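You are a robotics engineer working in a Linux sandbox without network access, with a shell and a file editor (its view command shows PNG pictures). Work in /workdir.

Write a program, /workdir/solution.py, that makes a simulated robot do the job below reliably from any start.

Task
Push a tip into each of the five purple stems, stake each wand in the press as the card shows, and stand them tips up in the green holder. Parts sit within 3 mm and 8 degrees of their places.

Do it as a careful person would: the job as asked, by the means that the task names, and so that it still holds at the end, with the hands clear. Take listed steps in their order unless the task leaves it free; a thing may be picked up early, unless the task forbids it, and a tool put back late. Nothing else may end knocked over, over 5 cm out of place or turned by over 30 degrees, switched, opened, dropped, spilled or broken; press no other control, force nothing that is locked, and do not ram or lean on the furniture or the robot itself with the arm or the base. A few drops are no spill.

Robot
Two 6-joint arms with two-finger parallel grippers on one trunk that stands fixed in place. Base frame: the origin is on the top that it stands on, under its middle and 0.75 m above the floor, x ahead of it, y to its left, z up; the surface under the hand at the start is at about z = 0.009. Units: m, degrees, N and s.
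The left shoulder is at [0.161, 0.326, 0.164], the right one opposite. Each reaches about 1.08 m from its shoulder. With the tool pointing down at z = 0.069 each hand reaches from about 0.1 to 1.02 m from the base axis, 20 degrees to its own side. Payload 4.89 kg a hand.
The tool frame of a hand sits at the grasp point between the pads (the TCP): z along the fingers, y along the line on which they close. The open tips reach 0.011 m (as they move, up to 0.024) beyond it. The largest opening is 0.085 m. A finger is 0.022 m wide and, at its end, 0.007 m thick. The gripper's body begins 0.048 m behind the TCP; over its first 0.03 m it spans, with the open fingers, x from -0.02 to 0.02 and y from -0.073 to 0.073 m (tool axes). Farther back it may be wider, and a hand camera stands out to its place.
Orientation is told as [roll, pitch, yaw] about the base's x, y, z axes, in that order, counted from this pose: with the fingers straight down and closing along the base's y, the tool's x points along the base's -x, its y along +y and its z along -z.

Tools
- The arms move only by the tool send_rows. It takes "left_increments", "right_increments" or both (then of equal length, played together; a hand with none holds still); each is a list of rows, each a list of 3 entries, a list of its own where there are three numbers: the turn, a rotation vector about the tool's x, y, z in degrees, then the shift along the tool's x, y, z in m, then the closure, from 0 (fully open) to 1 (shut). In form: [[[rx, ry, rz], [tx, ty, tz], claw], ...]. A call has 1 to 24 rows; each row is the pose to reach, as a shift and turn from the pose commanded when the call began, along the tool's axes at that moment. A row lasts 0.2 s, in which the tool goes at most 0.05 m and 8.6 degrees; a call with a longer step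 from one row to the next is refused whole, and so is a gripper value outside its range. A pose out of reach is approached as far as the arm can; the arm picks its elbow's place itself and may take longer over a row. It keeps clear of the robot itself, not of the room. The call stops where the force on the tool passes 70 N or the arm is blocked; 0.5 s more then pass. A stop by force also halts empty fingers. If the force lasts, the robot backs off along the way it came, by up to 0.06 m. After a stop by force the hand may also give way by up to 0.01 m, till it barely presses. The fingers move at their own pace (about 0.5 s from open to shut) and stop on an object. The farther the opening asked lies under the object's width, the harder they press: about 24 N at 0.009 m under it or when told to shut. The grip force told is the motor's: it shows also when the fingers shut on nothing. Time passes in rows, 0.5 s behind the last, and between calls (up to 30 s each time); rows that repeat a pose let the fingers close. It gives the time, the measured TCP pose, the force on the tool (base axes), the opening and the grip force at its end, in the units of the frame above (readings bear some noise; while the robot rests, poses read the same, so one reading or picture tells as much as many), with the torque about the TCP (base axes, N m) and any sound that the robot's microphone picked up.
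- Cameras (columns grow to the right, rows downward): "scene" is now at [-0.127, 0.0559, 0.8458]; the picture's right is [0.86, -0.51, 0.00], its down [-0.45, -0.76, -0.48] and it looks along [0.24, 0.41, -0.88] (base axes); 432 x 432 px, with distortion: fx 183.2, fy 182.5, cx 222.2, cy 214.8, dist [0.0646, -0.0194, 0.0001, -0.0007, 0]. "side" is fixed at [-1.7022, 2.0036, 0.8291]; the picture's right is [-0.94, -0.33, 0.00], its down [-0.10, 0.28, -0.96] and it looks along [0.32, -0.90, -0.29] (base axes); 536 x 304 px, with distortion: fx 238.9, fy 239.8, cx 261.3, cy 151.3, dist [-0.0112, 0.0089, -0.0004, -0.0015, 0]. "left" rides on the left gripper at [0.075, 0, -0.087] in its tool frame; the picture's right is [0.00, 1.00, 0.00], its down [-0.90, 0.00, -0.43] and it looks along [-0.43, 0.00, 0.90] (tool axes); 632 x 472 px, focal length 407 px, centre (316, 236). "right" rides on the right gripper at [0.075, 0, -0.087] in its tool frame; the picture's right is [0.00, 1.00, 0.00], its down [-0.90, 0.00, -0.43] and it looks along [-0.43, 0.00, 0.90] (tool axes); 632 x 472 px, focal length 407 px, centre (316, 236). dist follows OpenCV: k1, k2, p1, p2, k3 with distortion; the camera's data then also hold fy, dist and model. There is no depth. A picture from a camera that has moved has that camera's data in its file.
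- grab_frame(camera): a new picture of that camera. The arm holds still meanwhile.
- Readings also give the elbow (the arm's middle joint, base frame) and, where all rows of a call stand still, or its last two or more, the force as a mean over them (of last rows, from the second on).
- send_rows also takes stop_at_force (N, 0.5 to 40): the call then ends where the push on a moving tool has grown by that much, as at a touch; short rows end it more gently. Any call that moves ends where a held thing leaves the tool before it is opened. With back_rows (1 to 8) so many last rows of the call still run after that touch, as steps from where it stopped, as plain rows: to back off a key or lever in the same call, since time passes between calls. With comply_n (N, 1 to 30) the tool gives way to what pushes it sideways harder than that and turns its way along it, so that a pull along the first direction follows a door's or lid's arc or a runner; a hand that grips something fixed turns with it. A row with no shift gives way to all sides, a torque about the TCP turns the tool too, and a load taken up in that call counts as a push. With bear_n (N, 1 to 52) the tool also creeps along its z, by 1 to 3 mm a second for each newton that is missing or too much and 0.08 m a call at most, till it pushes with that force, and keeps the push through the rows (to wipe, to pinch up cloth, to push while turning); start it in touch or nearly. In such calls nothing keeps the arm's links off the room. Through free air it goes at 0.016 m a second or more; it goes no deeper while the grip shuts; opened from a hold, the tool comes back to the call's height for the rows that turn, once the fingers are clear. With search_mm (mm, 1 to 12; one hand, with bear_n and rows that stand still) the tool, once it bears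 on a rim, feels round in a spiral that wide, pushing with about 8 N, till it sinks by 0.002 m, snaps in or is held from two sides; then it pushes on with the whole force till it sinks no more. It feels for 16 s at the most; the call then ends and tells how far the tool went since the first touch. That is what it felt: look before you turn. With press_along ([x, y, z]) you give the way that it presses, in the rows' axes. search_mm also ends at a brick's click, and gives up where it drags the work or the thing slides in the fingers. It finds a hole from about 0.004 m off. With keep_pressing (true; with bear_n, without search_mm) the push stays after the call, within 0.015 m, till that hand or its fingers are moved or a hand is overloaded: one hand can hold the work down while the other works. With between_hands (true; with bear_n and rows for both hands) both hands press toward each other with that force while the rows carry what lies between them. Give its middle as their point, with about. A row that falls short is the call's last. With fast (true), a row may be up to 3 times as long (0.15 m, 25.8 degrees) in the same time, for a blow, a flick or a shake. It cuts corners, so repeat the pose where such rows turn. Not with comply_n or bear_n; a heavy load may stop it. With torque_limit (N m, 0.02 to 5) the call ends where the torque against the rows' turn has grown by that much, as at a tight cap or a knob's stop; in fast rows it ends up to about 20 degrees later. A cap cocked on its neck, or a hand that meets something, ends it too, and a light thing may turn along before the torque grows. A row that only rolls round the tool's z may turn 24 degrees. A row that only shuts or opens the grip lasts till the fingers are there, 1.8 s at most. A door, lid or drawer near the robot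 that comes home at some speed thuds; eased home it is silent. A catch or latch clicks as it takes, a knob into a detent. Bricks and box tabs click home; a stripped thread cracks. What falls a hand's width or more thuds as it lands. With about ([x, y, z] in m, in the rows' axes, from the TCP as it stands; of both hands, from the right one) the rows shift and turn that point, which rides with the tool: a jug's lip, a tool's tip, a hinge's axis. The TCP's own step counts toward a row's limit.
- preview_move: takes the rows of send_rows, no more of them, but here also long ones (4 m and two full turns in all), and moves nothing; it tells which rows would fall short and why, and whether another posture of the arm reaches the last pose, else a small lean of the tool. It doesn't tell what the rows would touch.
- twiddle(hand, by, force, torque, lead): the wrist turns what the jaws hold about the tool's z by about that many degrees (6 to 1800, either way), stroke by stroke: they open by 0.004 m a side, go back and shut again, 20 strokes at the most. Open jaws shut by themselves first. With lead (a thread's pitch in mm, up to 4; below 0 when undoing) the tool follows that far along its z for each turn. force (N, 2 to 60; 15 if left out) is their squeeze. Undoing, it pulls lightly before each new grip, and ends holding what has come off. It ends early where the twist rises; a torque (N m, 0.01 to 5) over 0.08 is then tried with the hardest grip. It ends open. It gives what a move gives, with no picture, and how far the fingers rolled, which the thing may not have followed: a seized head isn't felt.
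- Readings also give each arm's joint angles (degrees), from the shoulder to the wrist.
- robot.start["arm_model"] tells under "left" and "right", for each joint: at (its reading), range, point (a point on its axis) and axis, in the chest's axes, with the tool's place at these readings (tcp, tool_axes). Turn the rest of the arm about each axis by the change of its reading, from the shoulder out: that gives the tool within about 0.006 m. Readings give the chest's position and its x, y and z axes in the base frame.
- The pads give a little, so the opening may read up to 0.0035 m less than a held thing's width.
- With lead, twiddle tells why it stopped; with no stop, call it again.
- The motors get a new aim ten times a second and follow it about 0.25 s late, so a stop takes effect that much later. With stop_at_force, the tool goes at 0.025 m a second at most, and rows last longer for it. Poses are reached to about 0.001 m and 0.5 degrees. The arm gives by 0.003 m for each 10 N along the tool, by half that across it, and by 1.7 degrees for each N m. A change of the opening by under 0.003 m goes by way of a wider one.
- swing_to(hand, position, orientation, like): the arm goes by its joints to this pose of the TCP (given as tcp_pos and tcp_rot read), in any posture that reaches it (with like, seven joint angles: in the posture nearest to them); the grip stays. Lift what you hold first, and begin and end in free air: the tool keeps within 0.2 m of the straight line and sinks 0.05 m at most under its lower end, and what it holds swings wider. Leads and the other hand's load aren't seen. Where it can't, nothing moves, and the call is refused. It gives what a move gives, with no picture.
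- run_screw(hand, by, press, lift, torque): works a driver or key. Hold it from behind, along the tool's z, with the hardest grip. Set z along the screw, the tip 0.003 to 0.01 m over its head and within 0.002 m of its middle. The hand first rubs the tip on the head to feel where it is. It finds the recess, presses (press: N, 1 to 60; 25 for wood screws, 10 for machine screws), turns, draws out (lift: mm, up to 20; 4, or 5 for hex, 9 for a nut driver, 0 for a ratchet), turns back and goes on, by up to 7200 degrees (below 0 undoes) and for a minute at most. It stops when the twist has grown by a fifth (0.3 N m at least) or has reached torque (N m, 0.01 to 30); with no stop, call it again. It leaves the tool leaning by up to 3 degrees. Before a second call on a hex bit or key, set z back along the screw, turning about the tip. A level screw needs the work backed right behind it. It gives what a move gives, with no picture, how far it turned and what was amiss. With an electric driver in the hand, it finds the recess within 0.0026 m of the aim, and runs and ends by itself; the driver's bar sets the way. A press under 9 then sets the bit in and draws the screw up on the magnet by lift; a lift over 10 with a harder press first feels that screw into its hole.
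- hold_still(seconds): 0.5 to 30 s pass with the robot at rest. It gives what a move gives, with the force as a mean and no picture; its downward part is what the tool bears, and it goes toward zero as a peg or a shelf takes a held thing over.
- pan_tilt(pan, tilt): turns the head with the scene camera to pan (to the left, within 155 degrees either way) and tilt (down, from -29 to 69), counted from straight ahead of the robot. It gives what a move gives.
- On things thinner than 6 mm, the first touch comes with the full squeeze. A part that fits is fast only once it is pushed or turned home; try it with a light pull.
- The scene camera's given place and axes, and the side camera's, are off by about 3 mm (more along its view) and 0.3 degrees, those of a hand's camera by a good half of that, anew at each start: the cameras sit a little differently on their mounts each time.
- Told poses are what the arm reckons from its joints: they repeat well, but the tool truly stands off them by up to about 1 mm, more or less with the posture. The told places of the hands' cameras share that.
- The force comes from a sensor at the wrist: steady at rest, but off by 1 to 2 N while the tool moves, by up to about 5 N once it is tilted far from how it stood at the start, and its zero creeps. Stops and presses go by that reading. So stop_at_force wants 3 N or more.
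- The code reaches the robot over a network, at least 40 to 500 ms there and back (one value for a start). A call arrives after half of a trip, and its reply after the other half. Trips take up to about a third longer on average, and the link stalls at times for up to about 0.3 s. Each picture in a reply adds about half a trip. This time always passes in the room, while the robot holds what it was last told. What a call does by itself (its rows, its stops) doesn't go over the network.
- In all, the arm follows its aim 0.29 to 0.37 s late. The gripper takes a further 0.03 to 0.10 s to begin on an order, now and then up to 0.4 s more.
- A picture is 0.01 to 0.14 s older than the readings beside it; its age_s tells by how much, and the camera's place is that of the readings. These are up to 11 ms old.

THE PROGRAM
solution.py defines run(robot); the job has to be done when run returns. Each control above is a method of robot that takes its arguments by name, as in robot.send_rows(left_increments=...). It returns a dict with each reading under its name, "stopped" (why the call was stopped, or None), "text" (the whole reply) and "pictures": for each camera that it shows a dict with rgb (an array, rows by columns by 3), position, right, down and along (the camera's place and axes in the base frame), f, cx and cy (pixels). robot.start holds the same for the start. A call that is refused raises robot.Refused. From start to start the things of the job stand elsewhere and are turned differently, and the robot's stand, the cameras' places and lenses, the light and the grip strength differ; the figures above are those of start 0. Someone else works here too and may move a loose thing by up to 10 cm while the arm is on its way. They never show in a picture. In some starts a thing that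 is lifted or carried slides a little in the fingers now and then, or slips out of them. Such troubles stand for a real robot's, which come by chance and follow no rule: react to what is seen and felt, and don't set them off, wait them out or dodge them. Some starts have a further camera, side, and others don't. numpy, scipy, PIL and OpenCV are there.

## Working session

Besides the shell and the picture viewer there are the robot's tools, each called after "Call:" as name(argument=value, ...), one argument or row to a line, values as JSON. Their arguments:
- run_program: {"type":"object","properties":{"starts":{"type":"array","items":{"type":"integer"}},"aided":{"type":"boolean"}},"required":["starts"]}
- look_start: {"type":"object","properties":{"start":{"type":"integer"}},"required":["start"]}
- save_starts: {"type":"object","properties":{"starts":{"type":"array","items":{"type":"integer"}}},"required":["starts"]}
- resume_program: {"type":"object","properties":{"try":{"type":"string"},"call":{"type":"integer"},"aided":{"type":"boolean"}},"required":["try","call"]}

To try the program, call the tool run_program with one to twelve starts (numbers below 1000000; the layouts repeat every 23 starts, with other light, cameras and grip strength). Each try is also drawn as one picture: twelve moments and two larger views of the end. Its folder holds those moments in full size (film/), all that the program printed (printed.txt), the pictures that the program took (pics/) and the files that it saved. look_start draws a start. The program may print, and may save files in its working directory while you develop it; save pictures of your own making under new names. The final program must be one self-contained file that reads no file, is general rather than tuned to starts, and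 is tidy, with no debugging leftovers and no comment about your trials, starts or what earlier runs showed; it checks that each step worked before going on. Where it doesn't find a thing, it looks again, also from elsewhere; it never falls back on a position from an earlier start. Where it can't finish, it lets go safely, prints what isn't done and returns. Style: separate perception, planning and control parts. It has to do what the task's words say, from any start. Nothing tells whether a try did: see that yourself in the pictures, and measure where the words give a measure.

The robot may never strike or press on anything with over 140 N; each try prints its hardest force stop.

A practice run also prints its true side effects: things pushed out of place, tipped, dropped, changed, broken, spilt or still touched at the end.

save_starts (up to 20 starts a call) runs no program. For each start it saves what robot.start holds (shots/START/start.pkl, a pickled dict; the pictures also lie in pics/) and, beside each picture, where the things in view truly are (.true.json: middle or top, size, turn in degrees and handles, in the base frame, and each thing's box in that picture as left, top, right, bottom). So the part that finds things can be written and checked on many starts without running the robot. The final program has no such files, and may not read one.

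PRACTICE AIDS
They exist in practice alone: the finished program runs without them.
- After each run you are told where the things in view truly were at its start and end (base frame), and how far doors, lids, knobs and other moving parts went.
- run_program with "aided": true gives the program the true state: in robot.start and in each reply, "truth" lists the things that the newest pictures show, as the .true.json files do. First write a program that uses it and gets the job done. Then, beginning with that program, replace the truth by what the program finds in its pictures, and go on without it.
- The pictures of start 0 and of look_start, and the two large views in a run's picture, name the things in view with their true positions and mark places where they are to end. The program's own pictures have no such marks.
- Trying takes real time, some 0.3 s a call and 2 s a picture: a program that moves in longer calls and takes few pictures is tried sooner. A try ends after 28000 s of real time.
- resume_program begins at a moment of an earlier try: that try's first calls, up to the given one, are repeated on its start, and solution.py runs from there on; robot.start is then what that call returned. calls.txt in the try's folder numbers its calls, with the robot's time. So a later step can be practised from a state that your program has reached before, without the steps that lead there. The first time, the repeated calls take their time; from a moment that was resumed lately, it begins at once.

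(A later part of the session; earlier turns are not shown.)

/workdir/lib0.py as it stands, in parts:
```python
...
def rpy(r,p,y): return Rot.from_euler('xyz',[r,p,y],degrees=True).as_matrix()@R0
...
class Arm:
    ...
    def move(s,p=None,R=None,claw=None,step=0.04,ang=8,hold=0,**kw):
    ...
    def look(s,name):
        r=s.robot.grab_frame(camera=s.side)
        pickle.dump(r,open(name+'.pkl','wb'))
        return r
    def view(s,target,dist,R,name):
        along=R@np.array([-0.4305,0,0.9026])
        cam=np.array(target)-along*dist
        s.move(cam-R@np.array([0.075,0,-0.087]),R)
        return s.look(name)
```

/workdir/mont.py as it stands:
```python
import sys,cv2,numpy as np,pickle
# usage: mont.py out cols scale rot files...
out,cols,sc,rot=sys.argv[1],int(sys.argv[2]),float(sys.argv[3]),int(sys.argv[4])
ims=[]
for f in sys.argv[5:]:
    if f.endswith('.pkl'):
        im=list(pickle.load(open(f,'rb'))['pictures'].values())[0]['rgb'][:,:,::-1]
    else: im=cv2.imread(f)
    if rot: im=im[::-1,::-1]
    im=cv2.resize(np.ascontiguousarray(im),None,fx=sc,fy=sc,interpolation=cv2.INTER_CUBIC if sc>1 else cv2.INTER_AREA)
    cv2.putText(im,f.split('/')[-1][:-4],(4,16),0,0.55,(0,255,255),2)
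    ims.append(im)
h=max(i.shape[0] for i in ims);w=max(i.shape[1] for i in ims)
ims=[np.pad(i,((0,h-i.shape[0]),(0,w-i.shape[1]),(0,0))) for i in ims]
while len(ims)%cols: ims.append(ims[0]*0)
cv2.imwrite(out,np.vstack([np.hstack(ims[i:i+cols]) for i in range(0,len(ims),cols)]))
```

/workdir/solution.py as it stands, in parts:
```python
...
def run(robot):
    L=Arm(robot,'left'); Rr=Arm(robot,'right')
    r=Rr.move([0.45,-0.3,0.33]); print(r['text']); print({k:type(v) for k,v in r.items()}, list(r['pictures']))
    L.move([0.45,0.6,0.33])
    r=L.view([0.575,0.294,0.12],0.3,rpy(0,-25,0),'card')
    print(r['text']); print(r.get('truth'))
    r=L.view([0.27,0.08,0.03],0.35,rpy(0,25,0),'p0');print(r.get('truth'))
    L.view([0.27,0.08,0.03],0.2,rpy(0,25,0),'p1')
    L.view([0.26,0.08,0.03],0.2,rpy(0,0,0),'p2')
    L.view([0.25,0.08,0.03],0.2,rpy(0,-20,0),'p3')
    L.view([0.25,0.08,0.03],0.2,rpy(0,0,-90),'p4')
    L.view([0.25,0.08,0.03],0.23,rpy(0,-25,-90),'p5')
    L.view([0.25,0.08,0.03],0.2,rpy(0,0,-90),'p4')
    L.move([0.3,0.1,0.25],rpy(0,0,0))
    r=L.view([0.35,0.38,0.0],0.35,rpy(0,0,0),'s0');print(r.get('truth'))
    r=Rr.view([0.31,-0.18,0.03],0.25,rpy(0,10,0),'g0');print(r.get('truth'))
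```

View /workdir/v/a.png

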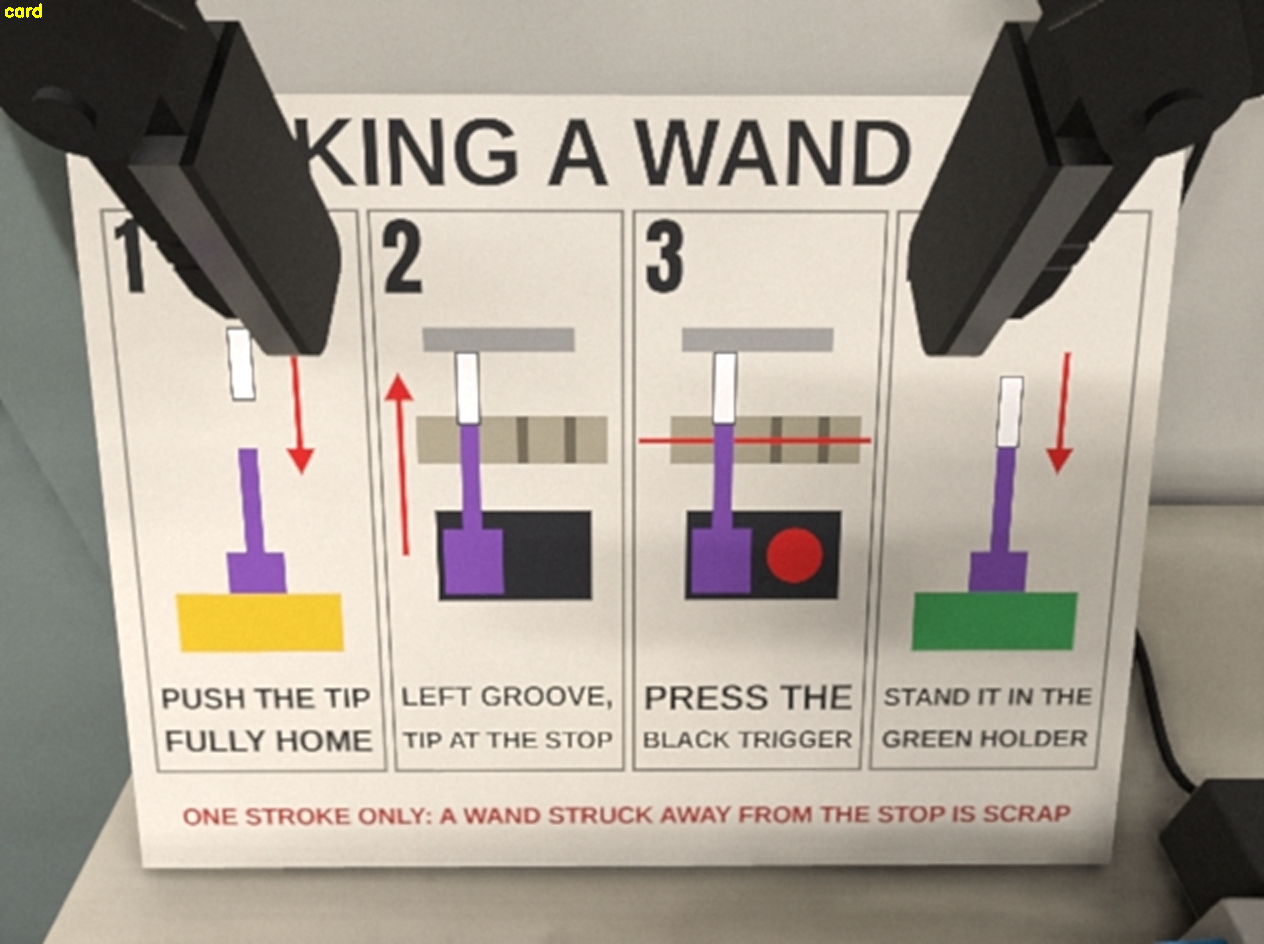

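View /workdir/v/b.png

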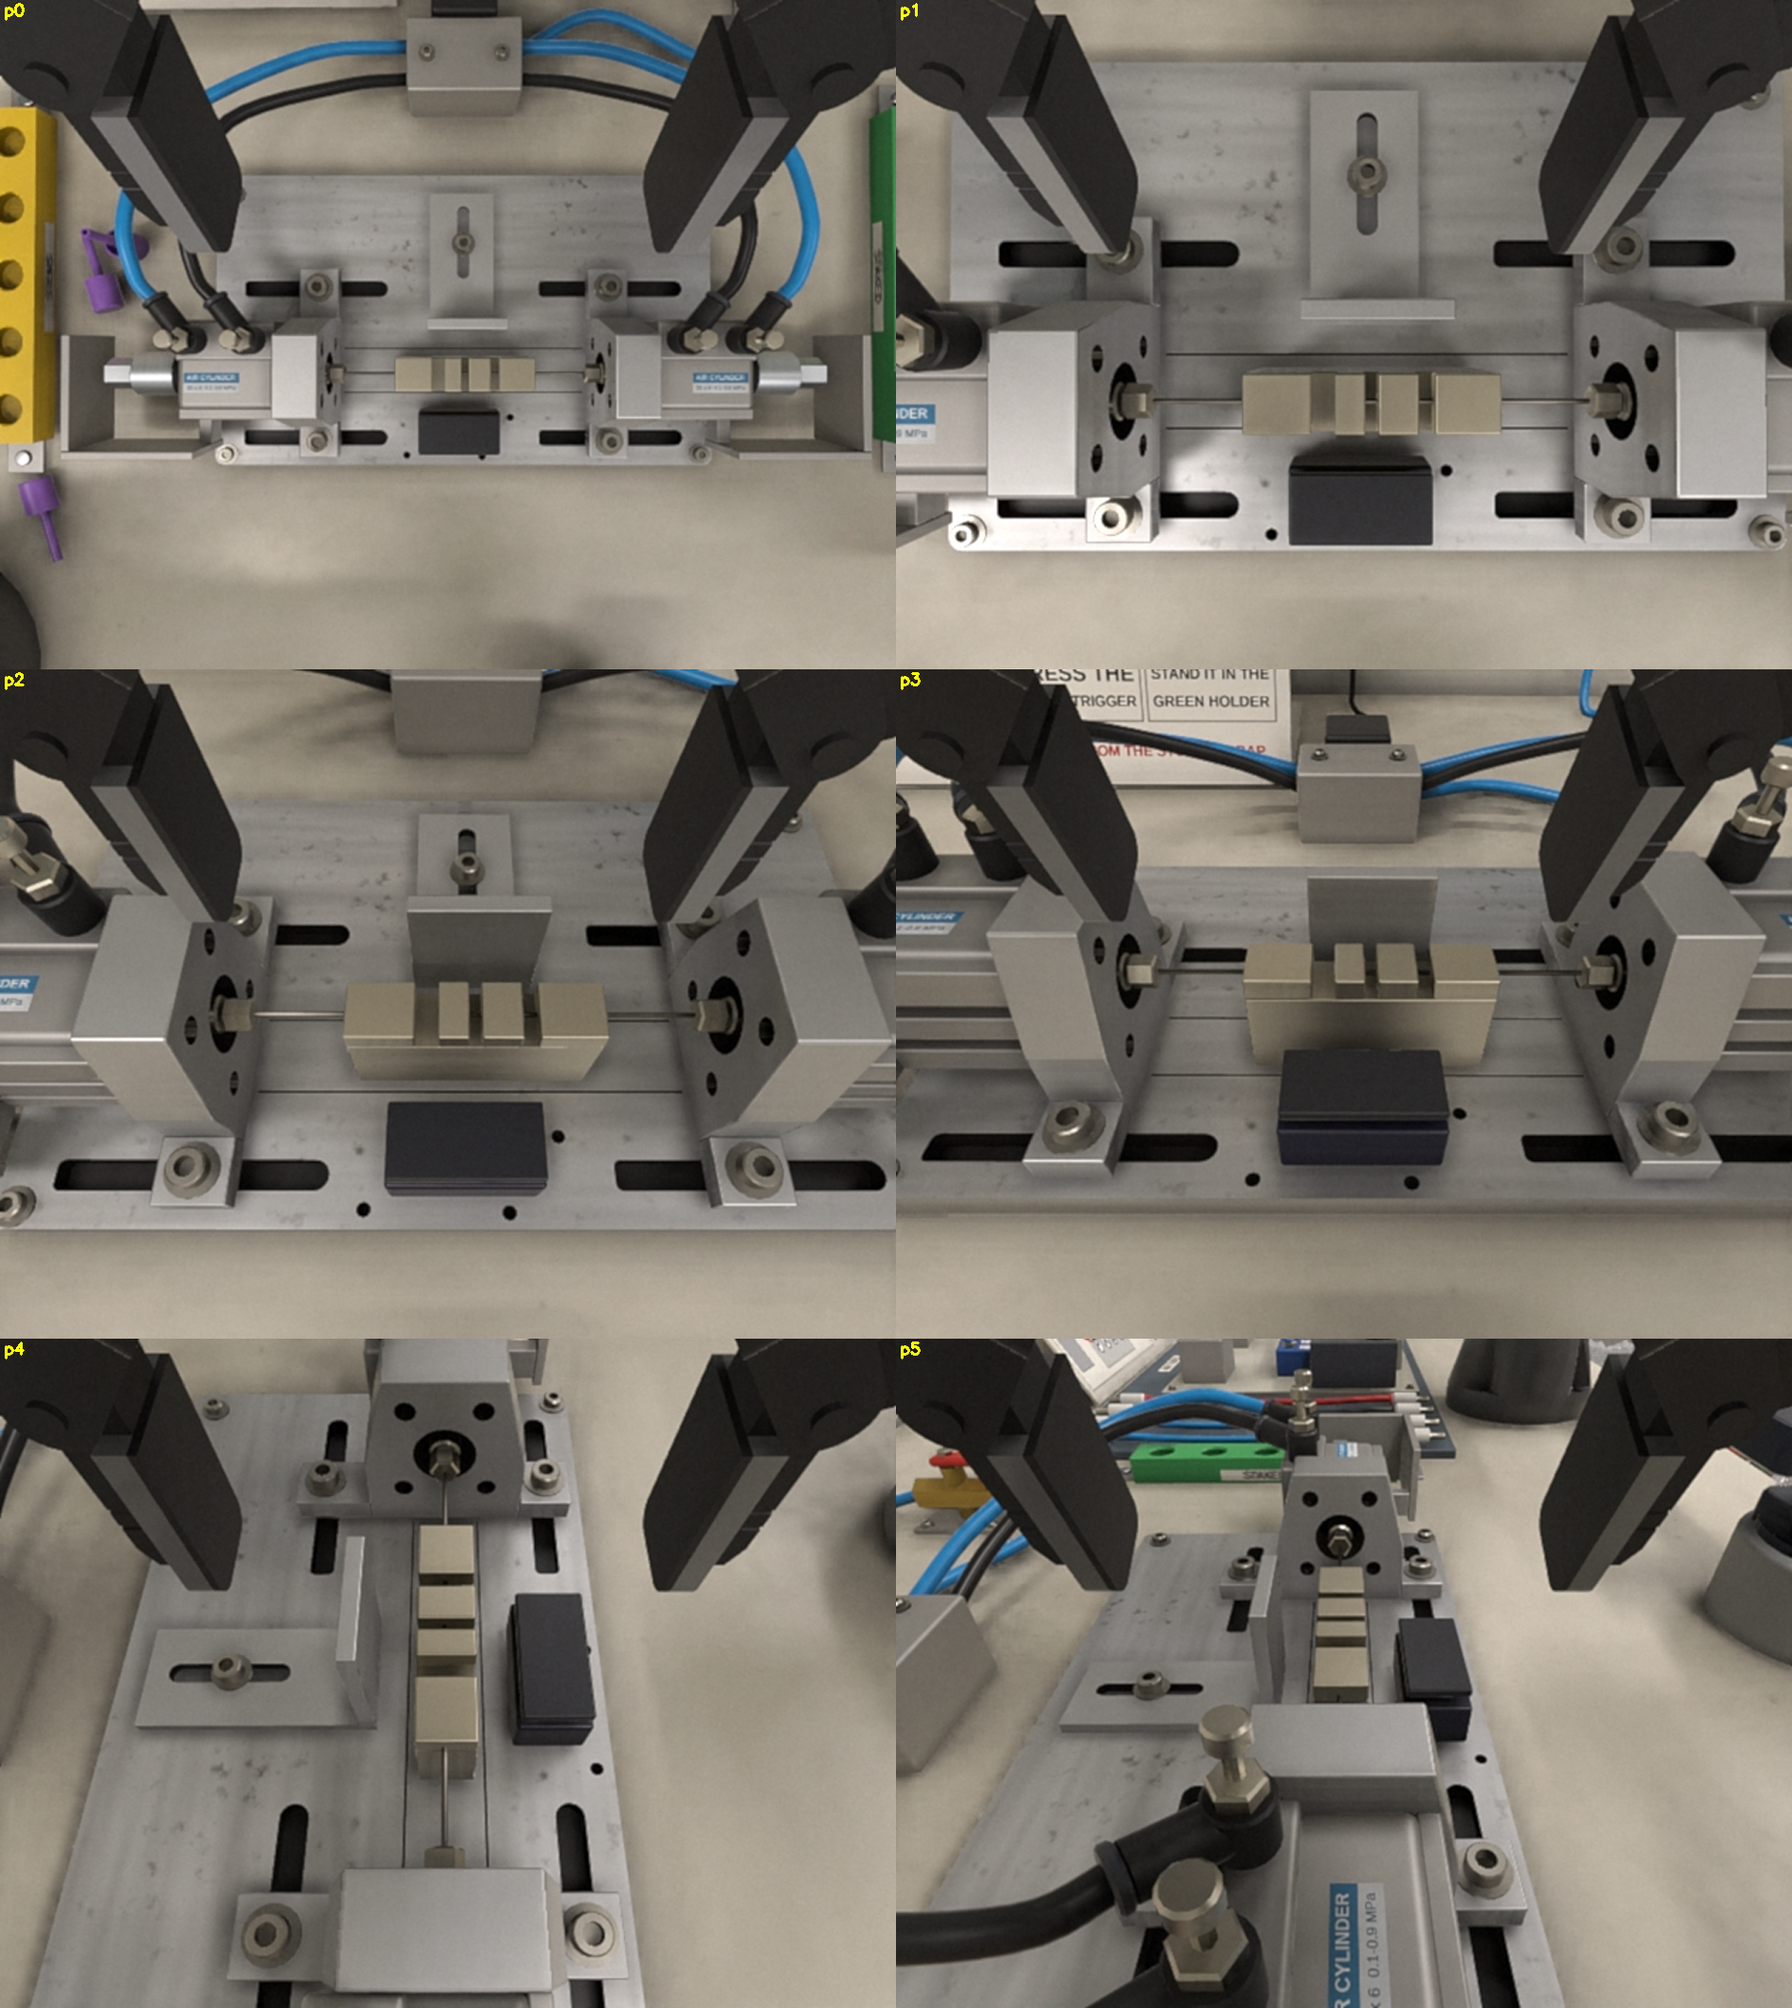

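View /workdir/v/c.png

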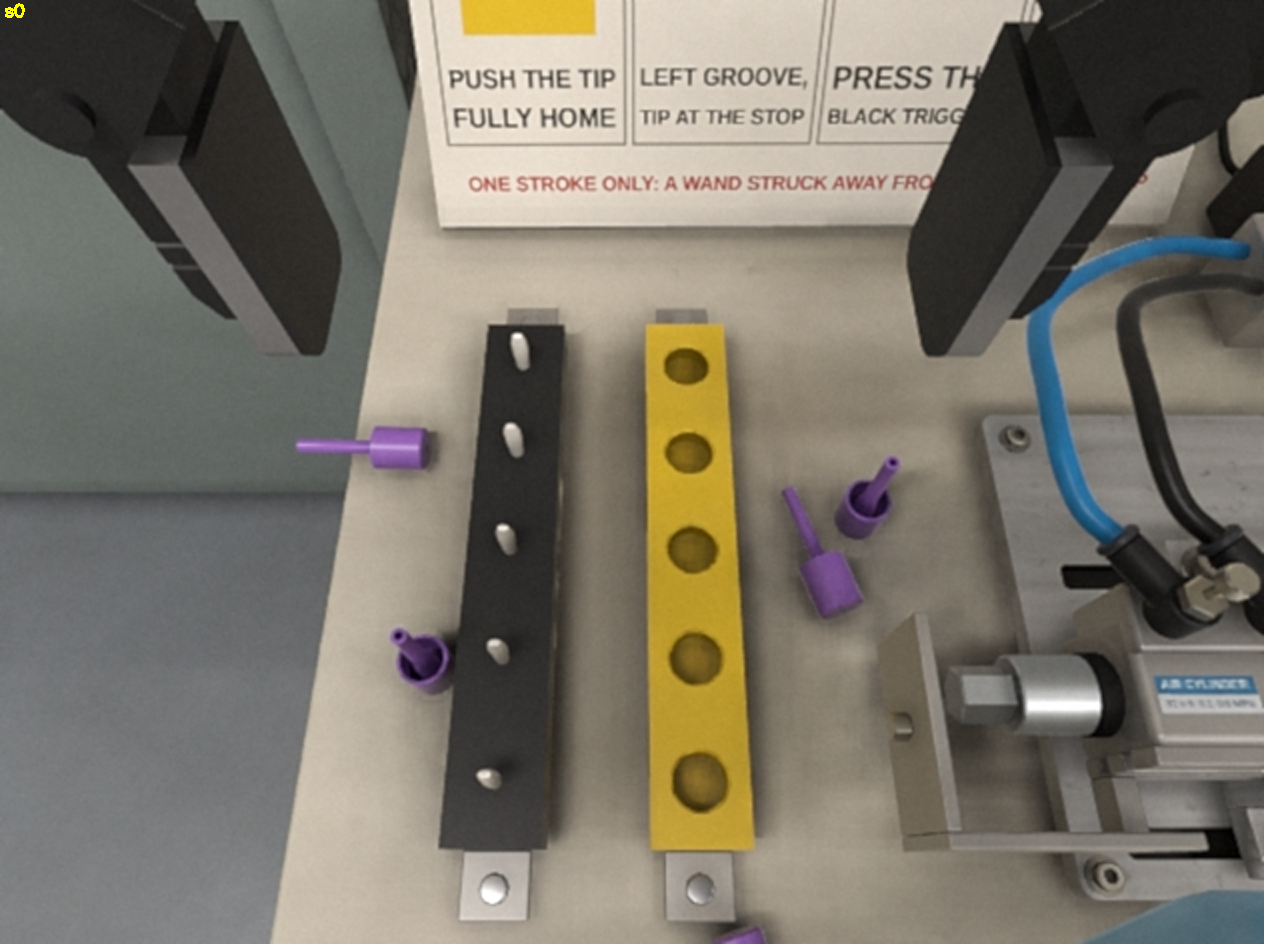

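```bash
cd /workdir; cat > geo.py <<'EOF'
import numpy as np,pickle,cv2
def load(f): return list(pickle.load(open(f,'rb'))['pictures'].values())[0]
def M(c): return np.array([c['right'],c['down'],c['along']],float)
def proj(c,P):
    q=(np.atleast_2d(P)-c['position'])@M(c).T
    return np.c_[c['cx']+c['f']*q[:,0]/q[:,2],c['cy']+c['f']*q[:,1]/q[:,2]]
def ray(c,u,v):
    d=M(c).T@np.array([(u-c['cx'])/c['f'],(v-c['cy'])/c['f'],1]);return d/np.linalg.norm(d)
def tri(obs):
    A=np.zeros((3,3));b=np.zeros(3)
    for c,(u,v) in obs:
        d=ray(c,u,v);P=np.eye(3)-np.outer(d,d);A+=P;b+=P@c['position']
    X=np.linalg.solve(A,b)
    return X,max(np.linalg.norm(proj(c,X)[0]-uv) for c,uv in obs)
def onz(c,u,v,z):
    d=ray(c,u,v);return c['position']+d*(z-c['position'][2])/d[2]
def ortho(c,x0,x1,y0,y1,z,res,grid=0.01):
    xs=np.arange(x1,x0,-res);ys=np.arange(y1,y0,-res)
    X,Y=np.meshgrid(xs,ys,indexing='ij')
    uv=proj(c,np.c_[X.ravel(),Y.ravel(),np.full(X.size,z)]).astype(np.float32)
    im=cv2.remap(np.ascontiguousarray(c['rgb'][:,:,::-1]),uv[:,0].reshape(X.shape),uv[:,1].reshape(X.shape),cv2.INTER_CUBIC)
    for g in np.arange(np.ceil(x0/grid),x1/grid):
        r=int((x1-g*grid)/res);cv2.line(im,(0,r),(12,r),(0,0,255),1);cv2.putText(im,'%d'%round(g*grid*1000),(14,r+4),0,0.35,(0,0,255))
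    for g in np.arange(np.ceil(y0/grid),y1/grid):
        r=int((y1-g*grid)/res);cv2.line(im,(r,0),(r,12),(0,0,255),1);cv2.putText(im,'%d'%round(g*grid*1000),(r-8,24),0,0.35,(0,0,255))
    return im
EOF
python - <<'EOF'
from geo import *
R='runs/004_start2/'
C=[load(R+f'p{i}.pkl') for i in range(6)]
def pt(X,Y):
    X*=1896/1820;Y*=1896/1820
    i=int(X//948)+2*int(Y//708)
    return C[i],np.array([631.5-(X%948)/1.5,471.5-(Y%708)/1.5])
pts={
'anvil top near left':[(402,397),(1262,441),(349,1053),(1264,996),(485,1768)],
'anvil top far left':[(402,365),(1262,381),(353,998),(1267,958),(422,1768)],
'anvil top near right':[(543,397),(1525,441),(618,1053),(1523,996),(480,1549)],
'groove L near':[(1331,441),(420,1053),(1331,996),(484,1703)],
'groove R near':[(1356,441),(446,1053),(1356,996),(483,1681)],
'groove bottom near':[(433,1063),(1343,1014)],
'stop top near left':[(435,333),(1322,323),(415,925),(1329,892),(360,1686)],
'stop top near right':[(515,333),(1477,323),(560,925),(1460,892),(370,1561)],
'trig top near left':[(426,461),(1310,553),(391,1197),(1301,1131),(604,1744)],
'trig top near right':[(507,461),(1455,553),(556,1197),(1471,1131),(589,1619)],
'trig top far left':[(1310,479),(396,1120),(1305,1066),(530,1744)],
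'brk L top near in':[(320,405),(1094,503),(168,1056),(1065,949),(556,1898)],
'brk L top far in':[(320,339),(1094,336),(348,1898)],
'brk L top near out':[(1003,503),(74,1056),(1003,949),(563,2022)],
'brk R top near in':[(1702,503),(803,1056),(1727,949),(518,1405)],
'plate bolt nl':[(230,461),(978,543),(12,1226)],
'plate bolt nr':[(712,461),(1799,543),(561,1421),(1447,1558)],
'plate bolt fr':[(1785,95),(217,1428),(1177,1561)],
'valve knob L1':[(231,345),(1245,1752),(5,850)],
'valve knob L2':[(166,345),(1207,1915)],
'valve knob R1':[(720,345),(1808,778),(1323,1405)],
'manifold top near left':[(414,88),(1319,786)],
'manifold top near right':[(532,88),(1444,786)],
'pin L':[(1173,407),(260,1030),(1176,987),(452,1876)],
}
for k,v in pts.items():
    X,e=tri([pt(*p) for p in v]);print(k,np.round(X*1000,1),round(e,1))
s=load(R+'s0.pkl');g=load(R+'g0.pkl')
def ps(X,Y): return s,np.array([631.5-X/2,471.5-Y/2])
for k,v in {'y1':[ps(700,781),pt(8,415)],'y5':[ps(686,366),pt(10,143)],'guard near corner':[ps(950,849),pt(62,464)],'guard far':[ps(920,615),pt(62,341)],'ycorner':[ps(753,849),pt(33,449)]}.items():
    X,e=tri(v);print(k,np.round(X*1000,1),round(e,1))
for z in(0.022,0.024,0.026):
  print(z,[np.round(onz(s,*ps(*p)[1],z)[:2]*1000,1) for p in[(700,781),(686,366),(652,849),(753,849),(646,325),(723,325),(440,847),(546,849),(490,325),(564,325)]])
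print([np.round(onz(s,*ps(*p)[1],0)[:2]*1000,1) for p in[(275,930),(360,410)]])
EOF
cat lib0.py > solution.py; cat >> solution.py <<'EOF'
def run(robot):
    t0=time.time()
    L=Arm(robot,'left'); Rr=Arm(robot,'right')
    Rr.move([0.40,-0.15,0.33])
    L.move([0.45,0.6,0.33])
    L.move([0.394,0.425,0.12],claw=0.75)
    L.look('t0')
    L.move([0.394,0.425,0.075])
    L.look('t1')
    L.move([0.394,0.425,0.054],step=0.01)
    L.look('t2')
    L.move(claw=1.0,hold=3)
    L.look('t3')
    L.move([0.394,0.425,0.075],step=0.004)
    L.look('t4')
    L.move([0.394,0.425,0.2])
    L.move([0.40,0.15,0.25])
    L.look('t5')
    Rr.view([0.40,0.15,0.30],0.33,rpy(0,-65,90),'r0')
    Rr.view([0.40,0.15,0.22],0.17,rpy(0,-65,90),'r1')
    Rr.view([0.40,0.15,0.30],0.33,rpy(0,-65,90),'r0')
    L.move(R=rpy(0,0,-90))
    Rr.look('r2')
    Rr.view([0.40,0.15,0.22],0.17,rpy(0,-65,90),'r3')
    print(time.time()-t0)
EOF
```

```text
anvil top near left [238.7 110.1  49.7] 5.3
anvil top far left [256.8 110.3  50.1] 5.4
anvil top near right [238.4  30.5  50. ] 4.1
groove L near [239.1  89.3  49.2] 3.3
groove R near [239.2  81.6  49.1] 3.4
groove bottom near [238.2  85.6  42.5] 0.1
stop top near left [274.2  90.8  64. ] 4.8
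stop top near right [273.9  47.4  64.3] 4.0
trig top near left [199.5  97.2  35.2] 4.8
trig top near right [199.4  49.7  35.3] 4.3
trig top far left [223.7  97.1  34.1] 3.5
brk L top near in [228.7 151.2  75.7] 15.6
brk L top far in [270.7 149.1  79.6] 6.3
brk L top near out [227.4 172.9  76.4] 3.2
brk R top near in [226.6 -10.1  75.8] 13.0
plate bolt nl [194.2 221.7  12.1] 2.3
plate bolt nr [194.7 -82.1   9.6] 4.1
plate bolt fr [363.9 -79.6   8.7] 5.2
valve knob L1 [268.3 184.8 104.3] 7.7
valve knob L2 [268.4 215.8 106.6] 9.2
valve knob R1 [267.  -43.4 105.5] 4.4
manifold top near left [417.  103.1  38.7] 0.6
manifold top near right [416.6  35.2  39. ] 0.9
pin L [249.1 139.7  44.1] 3.7
y1 [223.5 355.7  19.6] 0.9
y5 [391.6 355.3  18.8] 1.2
guard near corner [202.2 290.8  66.2] 2.1
guard far [268.1 289.5  68.1] 1.9
ycorner [202.6 339.3  20.8] 1.3
0.022 [array([222.7, 355.8]), array([388.4, 355.3]), array([201.9, 372.2]), array([201.8, 339.3]), array([409.7, 372.1]), array([409.6, 338.4]), array([202.7, 441.5]), array([202. , 406.9]), array([409.8, 440.3]), array([409.8, 407.9])]
0.024 [array([222.5, 355.9]), array([387.1, 355.4]), array([201.9, 372.3]), array([201.8, 339.5]), array([408.2, 372.1]), array([408.2, 338.7]), array([202.6, 441.1]), array([202. , 406.7]), array([408.4, 439.9]), array([408.3, 407.7])]
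0.026 [array([222.4, 356.1]), array([385.8, 355.6]), array([201.9, 372.3]), array([201.8, 339.8]), array([406.8, 372.2]), array([406.7, 339. ]), array([202.6, 440.7]), array([201.9, 406.5]), array([407. , 439.5]), array([406.9, 407.5])]
[array([177.7, 499.5]), array([379.9, 499.5])]
```

Call:
run_program(
  starts=[2],
  aided=true,
)

```text
start 2: the program ran to its end; ended at 33 s after 25 calls; force stops 0; side effects: batch wand/cap is still touched; picture: runs/005_start2/film.png
truly, at the start (base frame, m): purple stem middle [0.33, 0.285, 0.027], turned -170.0 degrees; purple stem middle [0.314, 0.306, 0.009], turned -72.0 degrees; purple stem middle [0.267, 0.454, 0.027], turned 0.0 degrees; purple stem middle [0.154, 0.337, 0.009], turned 107.0 degrees; purple stem middle [0.36, 0.492, 0.009], turned 178.0 degrees; batch press air lever middle [0.486, -0.13, 0.044], turned to 0.0 degrees (shut 90.0, open 0.0); staking card middle [0.575, 0.294, 0.12], turned -90.0 degrees; second light switch rocker middle [0.686, 0.337, 0.443], turned to 7.0 degrees (shut -7.0, open 7.0); light switch rocker middle [0.686, 0.364, 0.443], turned to 7.0 degrees (shut -7.0, open 7.0); batch press trigger middle [0.213, 0.073, 0.035], slid to -0.0 (shut 0.0, open 0.003)
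truly, at the end (base frame, m): purple stem middle [0.33, 0.285, 0.027], turned -170.0 degrees; purple stem middle [0.314, 0.306, 0.009], turned -72.0 degrees; purple stem middle [0.267, 0.454, 0.027], turned 0.0 degrees; purple stem middle [0.154, 0.337, 0.009], turned 107.0 degrees; purple stem middle [0.36, 0.492, 0.009], turned 178.0 degrees; doe foot tip middle [0.226, 0.425, 0.028], turned 90.0 degrees; doe foot tip middle [0.268, 0.425, 0.028], turned 90.0 degrees; doe foot tip middle [0.31, 0.425, 0.028], turned 90.0 degrees; doe foot tip middle [0.352, 0.425, 0.028], turned 90.0 degrees; doe foot tip middle [0.4, 0.15, 0.224], turned 0.0 degrees; staking card middle [0.575, 0.294, 0.12], turned -90.0 degrees; batch press trigger middle [0.213, 0.073, 0.035], slid to -0.0 (shut 0.0, open 0.003); batch press air lever middle [0.486, -0.13, 0.044], turned to 0.0 degrees (shut 90.0, open 0.0); second light switch rocker middle [0.686, 0.337, 0.443], turned to 7.0 degrees (shut -7.0, open 7.0); light switch rocker middle [0.686, 0.364, 0.443], turned to 7.0 degrees (shut -7.0, open 7.0)
truly, parts that move: batch press air lever turns from 90 (shut) to 0 (open) degrees: 0 at the start, 0 to 0 on the way, 0 at the end; second light switch rocker turns from -7 (shut) to 7 (open) degrees: 7 at the start, 7 to 7 on the way, 7 at the end; light switch rocker turns from -7 (shut) to 7 (open) degrees: 7 at the start, 7 to 7 on the way, 7 at the end; batch press trigger slides from 0 (shut) to 3 (open) mm: -0 at the start, -0 to -0 on the way, -0 at the end
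ght want [ 0.4  -0.15  0.33] [ 0.  -0.1  0. ] got [0.3996, -0.1503, 0.3297] [0.1, -0.2, 0.0] F [0.5, 0.4, -0.7] gap 0.0851 0.1 [20.5, -10.8, 0.0, 102.3, 91.6, 90.0, 20.4] t 2.2
left want [0.45 0.6  0.33] [0. 0. 0.] got [0.45, 0.5993, 0.3306] [0.1, 0.1, 0.0] F [0.6, 0.0, -0.1] gap 0.0851 0.1 [-42.8, -11.4, 0.0, 102.6, 91.2, 90.1, -42.8] t 5.2
left want [0.394 0.425 0.12 ] [0. 0. 0.] got [0.3941, 0.4251, 0.1205] [0.1, 0.0, 0.0] F [0.1, 0.0, 0.0] gap 0.0212 0.1 [-24.5, -17.3, 0.0, 139.2, 121.9, 90.1, -24.5] t 7.5
left want [0.394 0.425 0.075] [0. 0. 0.] got [0.3935, 0.4249, 0.0758] [0.0, 0.0, 0.0] F [0.3, -0.3, 0.1] gap 0.0212 0.0 [-24.5, -11.6, 0.0, 143.7, 132.0, 90.0, -24.5] t 9.0
left want [0.394 0.425 0.054] [0. 0. 0.] got [0.3939, 0.4249, 0.0539] [0.0, 0.0, 0.0] F [0.5, -0.2, 0.2] gap 0.0212 0.1 [-24.5, -8.0, 0.0, 145.5, 137.5, 90.0, -24.5] t 10.7
left want [0.394 0.425 0.054] [0. 0. 0.] got [0.3938, 0.4248, 0.0542] [0.0, 0.0, 0.0] F [0.4, 0.0, 0.5] gap 0.0056 25.6 [-24.5, -8.1, 0.0, 145.5, 137.4, 90.0, -24.5] t 12.9
left want [0.394 0.425 0.075] [0. 0. 0.] got [0.3936, 0.4248, 0.0751] [0.0, 0.0, 0.0] F [-0.1, -0.1, 0.0] gap 0.0056 26.6 [-24.5, -11.5, 0.0, 143.7, 132.2, 90.0, -24.5] t 15.2
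left want [0.394 0.425 0.2  ] [0. 0. 0.] got [0.3937, 0.4247, 0.2005] [0.0, 0.0, 0.0] F [0.0, -0.4, -0.1] gap 0.0056 25.4 [-24.5, -23.6, 0.0, 130.0, 106.4, 90.0, -24.5] t 17.1
left want [0.4  0.15 0.25] [0. 0. 0.] got [0.3991, 0.1499, 0.2503] [0.0, 0.0, 0.0] F [0.1, -0.7, 0.1] gap 0.0056 25.6 [20.5, -9.3, 0.0, 112.8, 103.4, 90.0, 20.5] t 19.4
right want [ 0.4    -0.0694  0.3283] [ -0. -65.  90.] got [0.4, -0.0693, 0.3288] [-0.3, -65.2, 90.1] F [2.6, -0.1, -0.3] gap 0.0851 0.0 [-0.5, -17.6, 0.0, 128.2, 110.0, 24.8, -90.8] t 23.2
right want [0.4    0.0906 0.2497] [ -0. -65.  90.] got [0.4, 0.0905, 0.2496] [-0.1, -65.1, 89.9] F [3.6, 0.0, 0.0] gap 0.0851 0.0 [23.2, 12.2, 0.0, 126.1, 178.8, 33.6, -44.3] t 25.3
right want [ 0.4    -0.0694  0.3283] [ -0. -65.  90.] got [0.3997, -0.0697, 0.3282] [-0.1, -65.4, 89.9] F [4.0, 0.0, -0.2] gap 0.0851 0.1 [-0.6, -17.8, 0.0, 128.4, 110.0, 24.6, -90.8] t 27.4
left want [0.4  0.15 0.25] [  0.   0. -90.] got [0.3996, 0.1498, 0.2503] [-0.1, 0.0, -90.0] F [0.5, -0.6, 0.1] gap 0.0056 26.2 [20.5, -9.3, 0.0, 112.7, 103.4, 89.9, -69.5] t 30.9
right want [0.4    0.0906 0.2497] [ -0. -65.  90.] got [0.3995, 0.0901, 0.2498] [0.2, -64.8, 89.8] F [3.1, -0.5, 0.1] gap 0.0851 0.1 [23.2, 11.9, 0.0, 126.1, 178.0, 33.7, -44.7] t 33.0
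38.30866742134094
```

```bash
cd /workdir; R=runs/005_start2; python mont.py v/a.png 3 1 1 $R/t[1-5].pkl $R/r?.pkl; python - <<'EOF'
from geo import *
R='runs/005_start2/'
ims=[]
for n,(u,v) in (('t4',(316,270)),('r1',(316,245)),('r3',(316,245))):
    im=load(R+n+'.pkl')['rgb'][v-60:v+60,u-45:u+45][::-1,::-1,::-1]
    ims.append(cv2.resize(np.ascontiguousarray(im),None,fx=6,fy=6,interpolation=cv2.INTER_CUBIC))
cv2.imwrite('v/b.png',np.hstack(ims))
EOF
```

```text
(no output)
```

View /workdir/v/a.png

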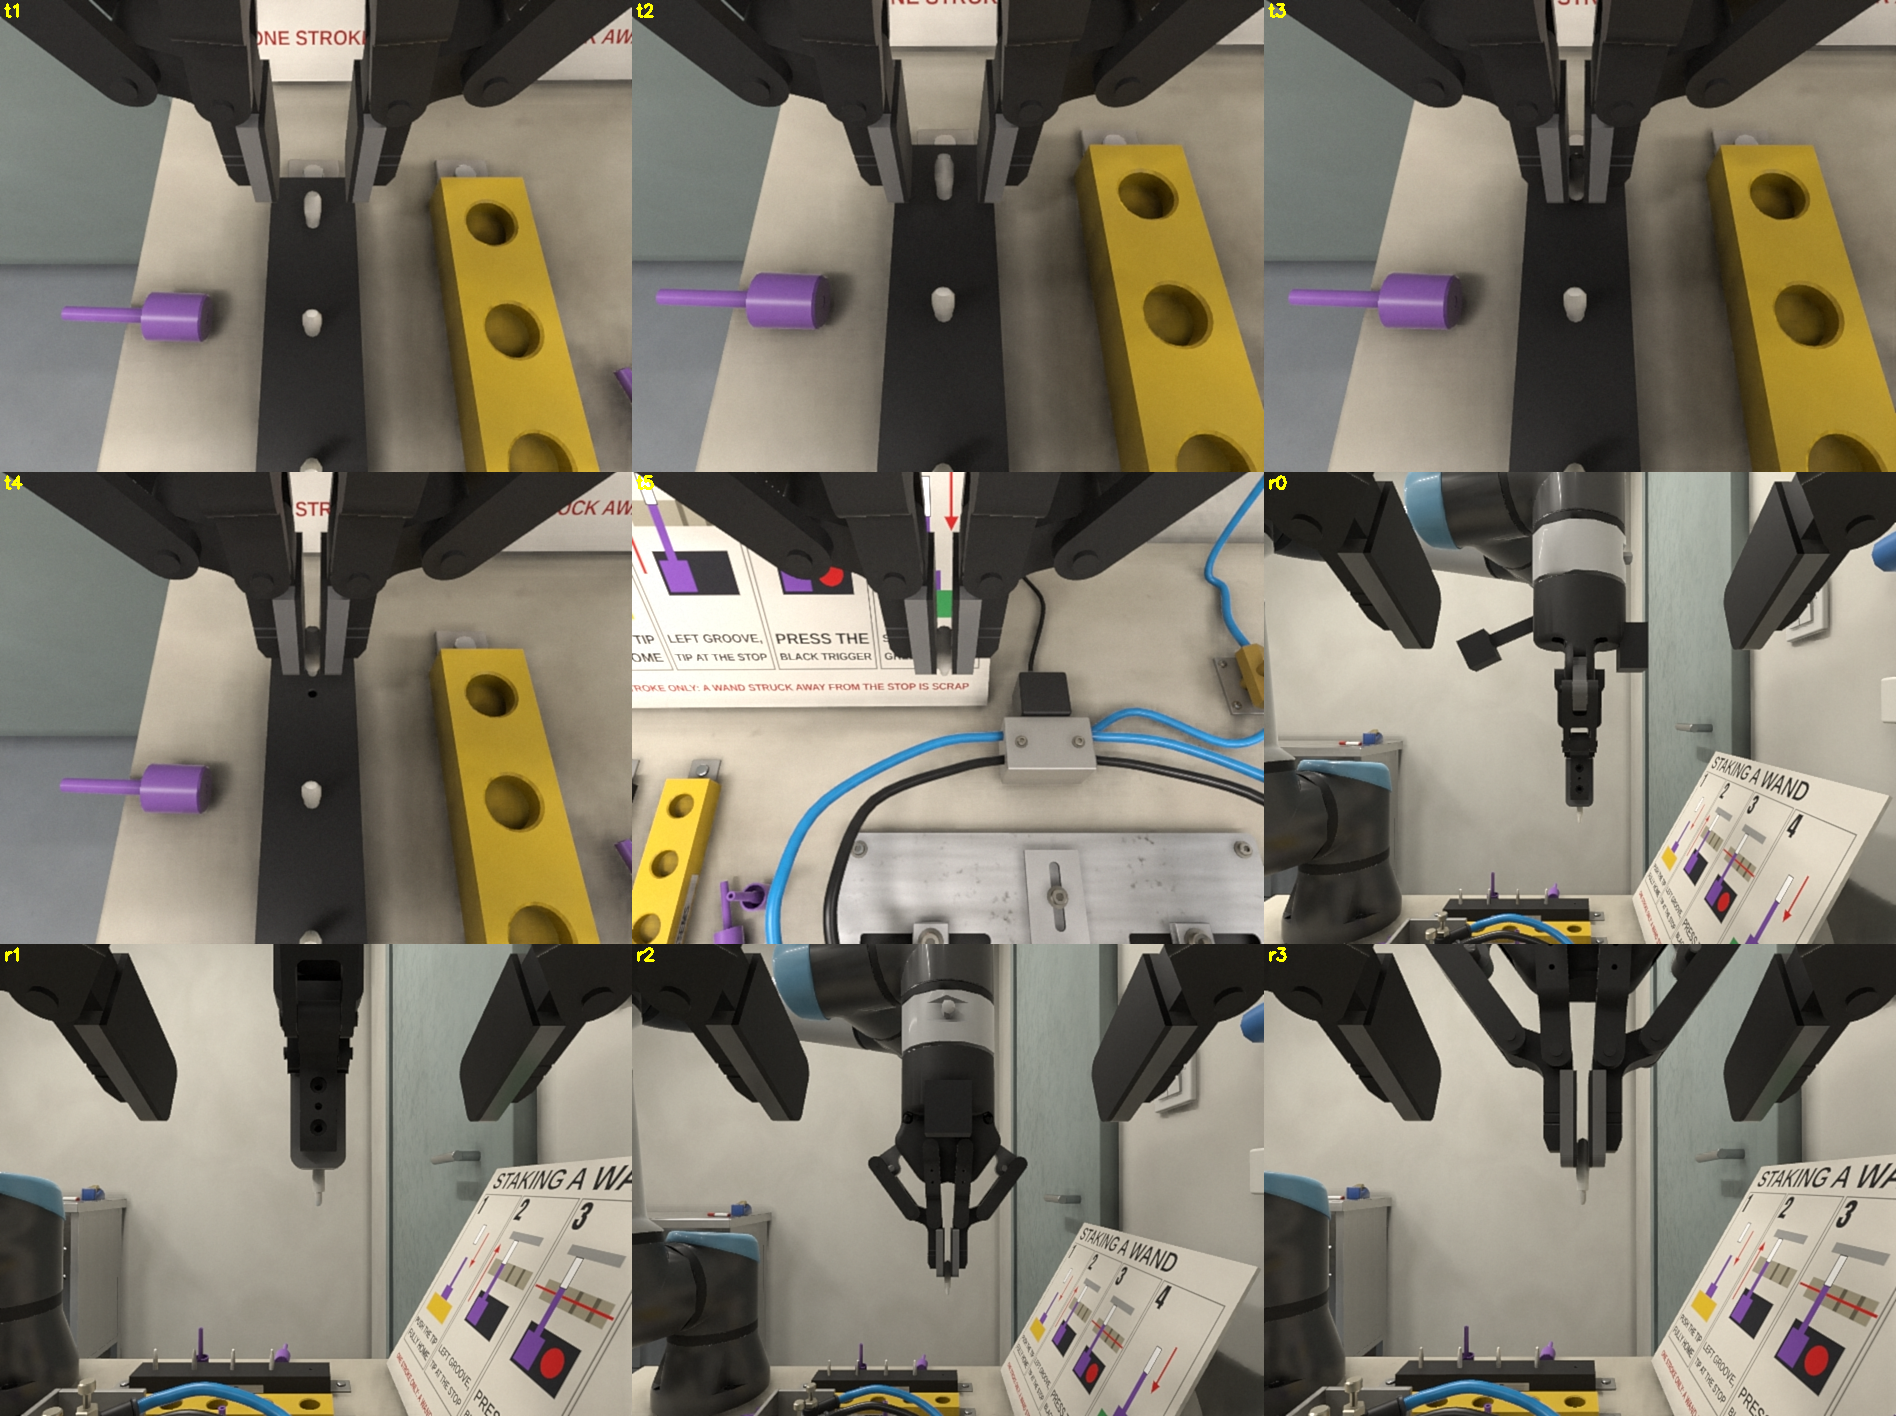

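View /workdir/v/b.png

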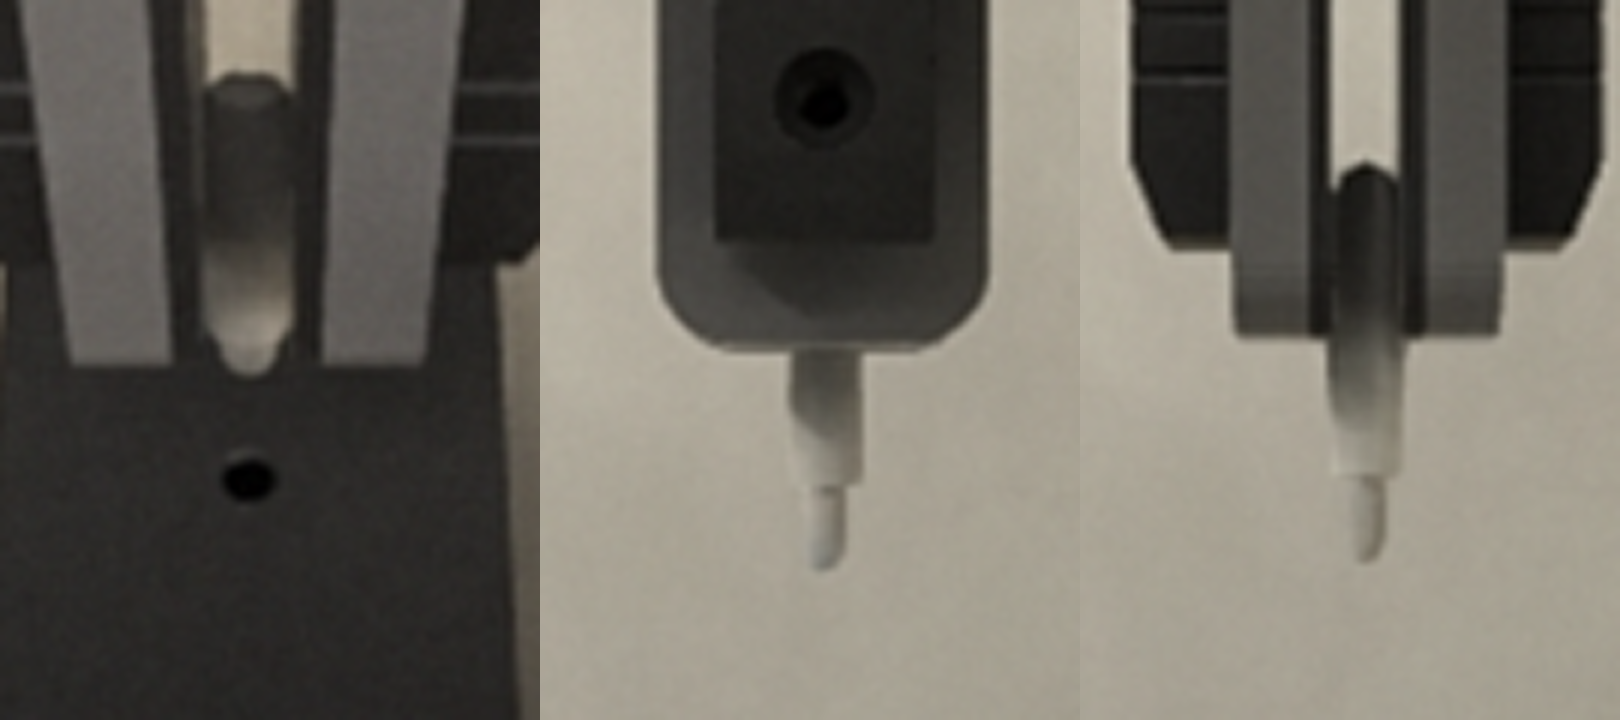

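```bash
cd /workdir; python - <<'EOF'
from geo import *
from lib0 import rpy
R='runs/005_start2/'
def plane(c,o,a,b,ra,rb,res):
    A,B=np.meshgrid(np.arange(*ra,res),np.arange(*rb,res))
    uv=proj(c,o+A.reshape(-1,1)*a+B.reshape(-1,1)*b).astype(np.float32)
    im=cv2.remap(np.ascontiguousarray(c['rgb'][:,:,::-1]),uv[:,0].reshape(A.shape),uv[:,1].reshape(A.shape),cv2.INTER_CUBIC)
    im=(255*(im/255.)**0.6).astype(np.uint8)
    ov=im.copy()
    for g in range(int(ra[0]*100),int(ra[1]*100)+1):
        r=int((g/100-ra[0])/res);cv2.line(ov,(r,0),(r,2000),(0,0,255),1);cv2.putText(im,str(g),(r-6,12),0,0.35,(255,0,0));cv2.putText(ov,str(g),(r-6,12),0,0.35,(255,0,0))
    for g in range(int(rb[0]*100),int(rb[1]*100)+1):
        r=int((g/100-rb[0])/res);cv2.line(ov,(0,r),(2000,r),(0,0,255),1);cv2.putText(im,str(g),(0,r+4),0,0.35,(255,0,0));cv2.putText(ov,str(g),(0,r+4),0,0.35,(255,0,0))
    return cv2.addWeighted(im,0.75,ov,0.25,0)
o=np.array([0.3995,0.15,0.2503])
Ra=rpy(0,0,0);Rb=rpy(0,0,-90)
a=plane(load(R+'r0.pkl'),o,Ra[:,0],Ra[:,2],(-0.07,0.11),(-0.2,0.045),0.0003)
b=plane(load(R+'r2.pkl'),o,Rb[:,1],Rb[:,2],(-0.08,0.08),(-0.2,0.045),0.0003)
c=ortho(load(R+'t2.pkl'),0.3,0.4225,0.33,0.385,0.020,0.00015)
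cv2.imwrite('v/a.png',np.hstack([a[:816],b[:816],c[:816]]))
EOF
```

```text
(no output)
```

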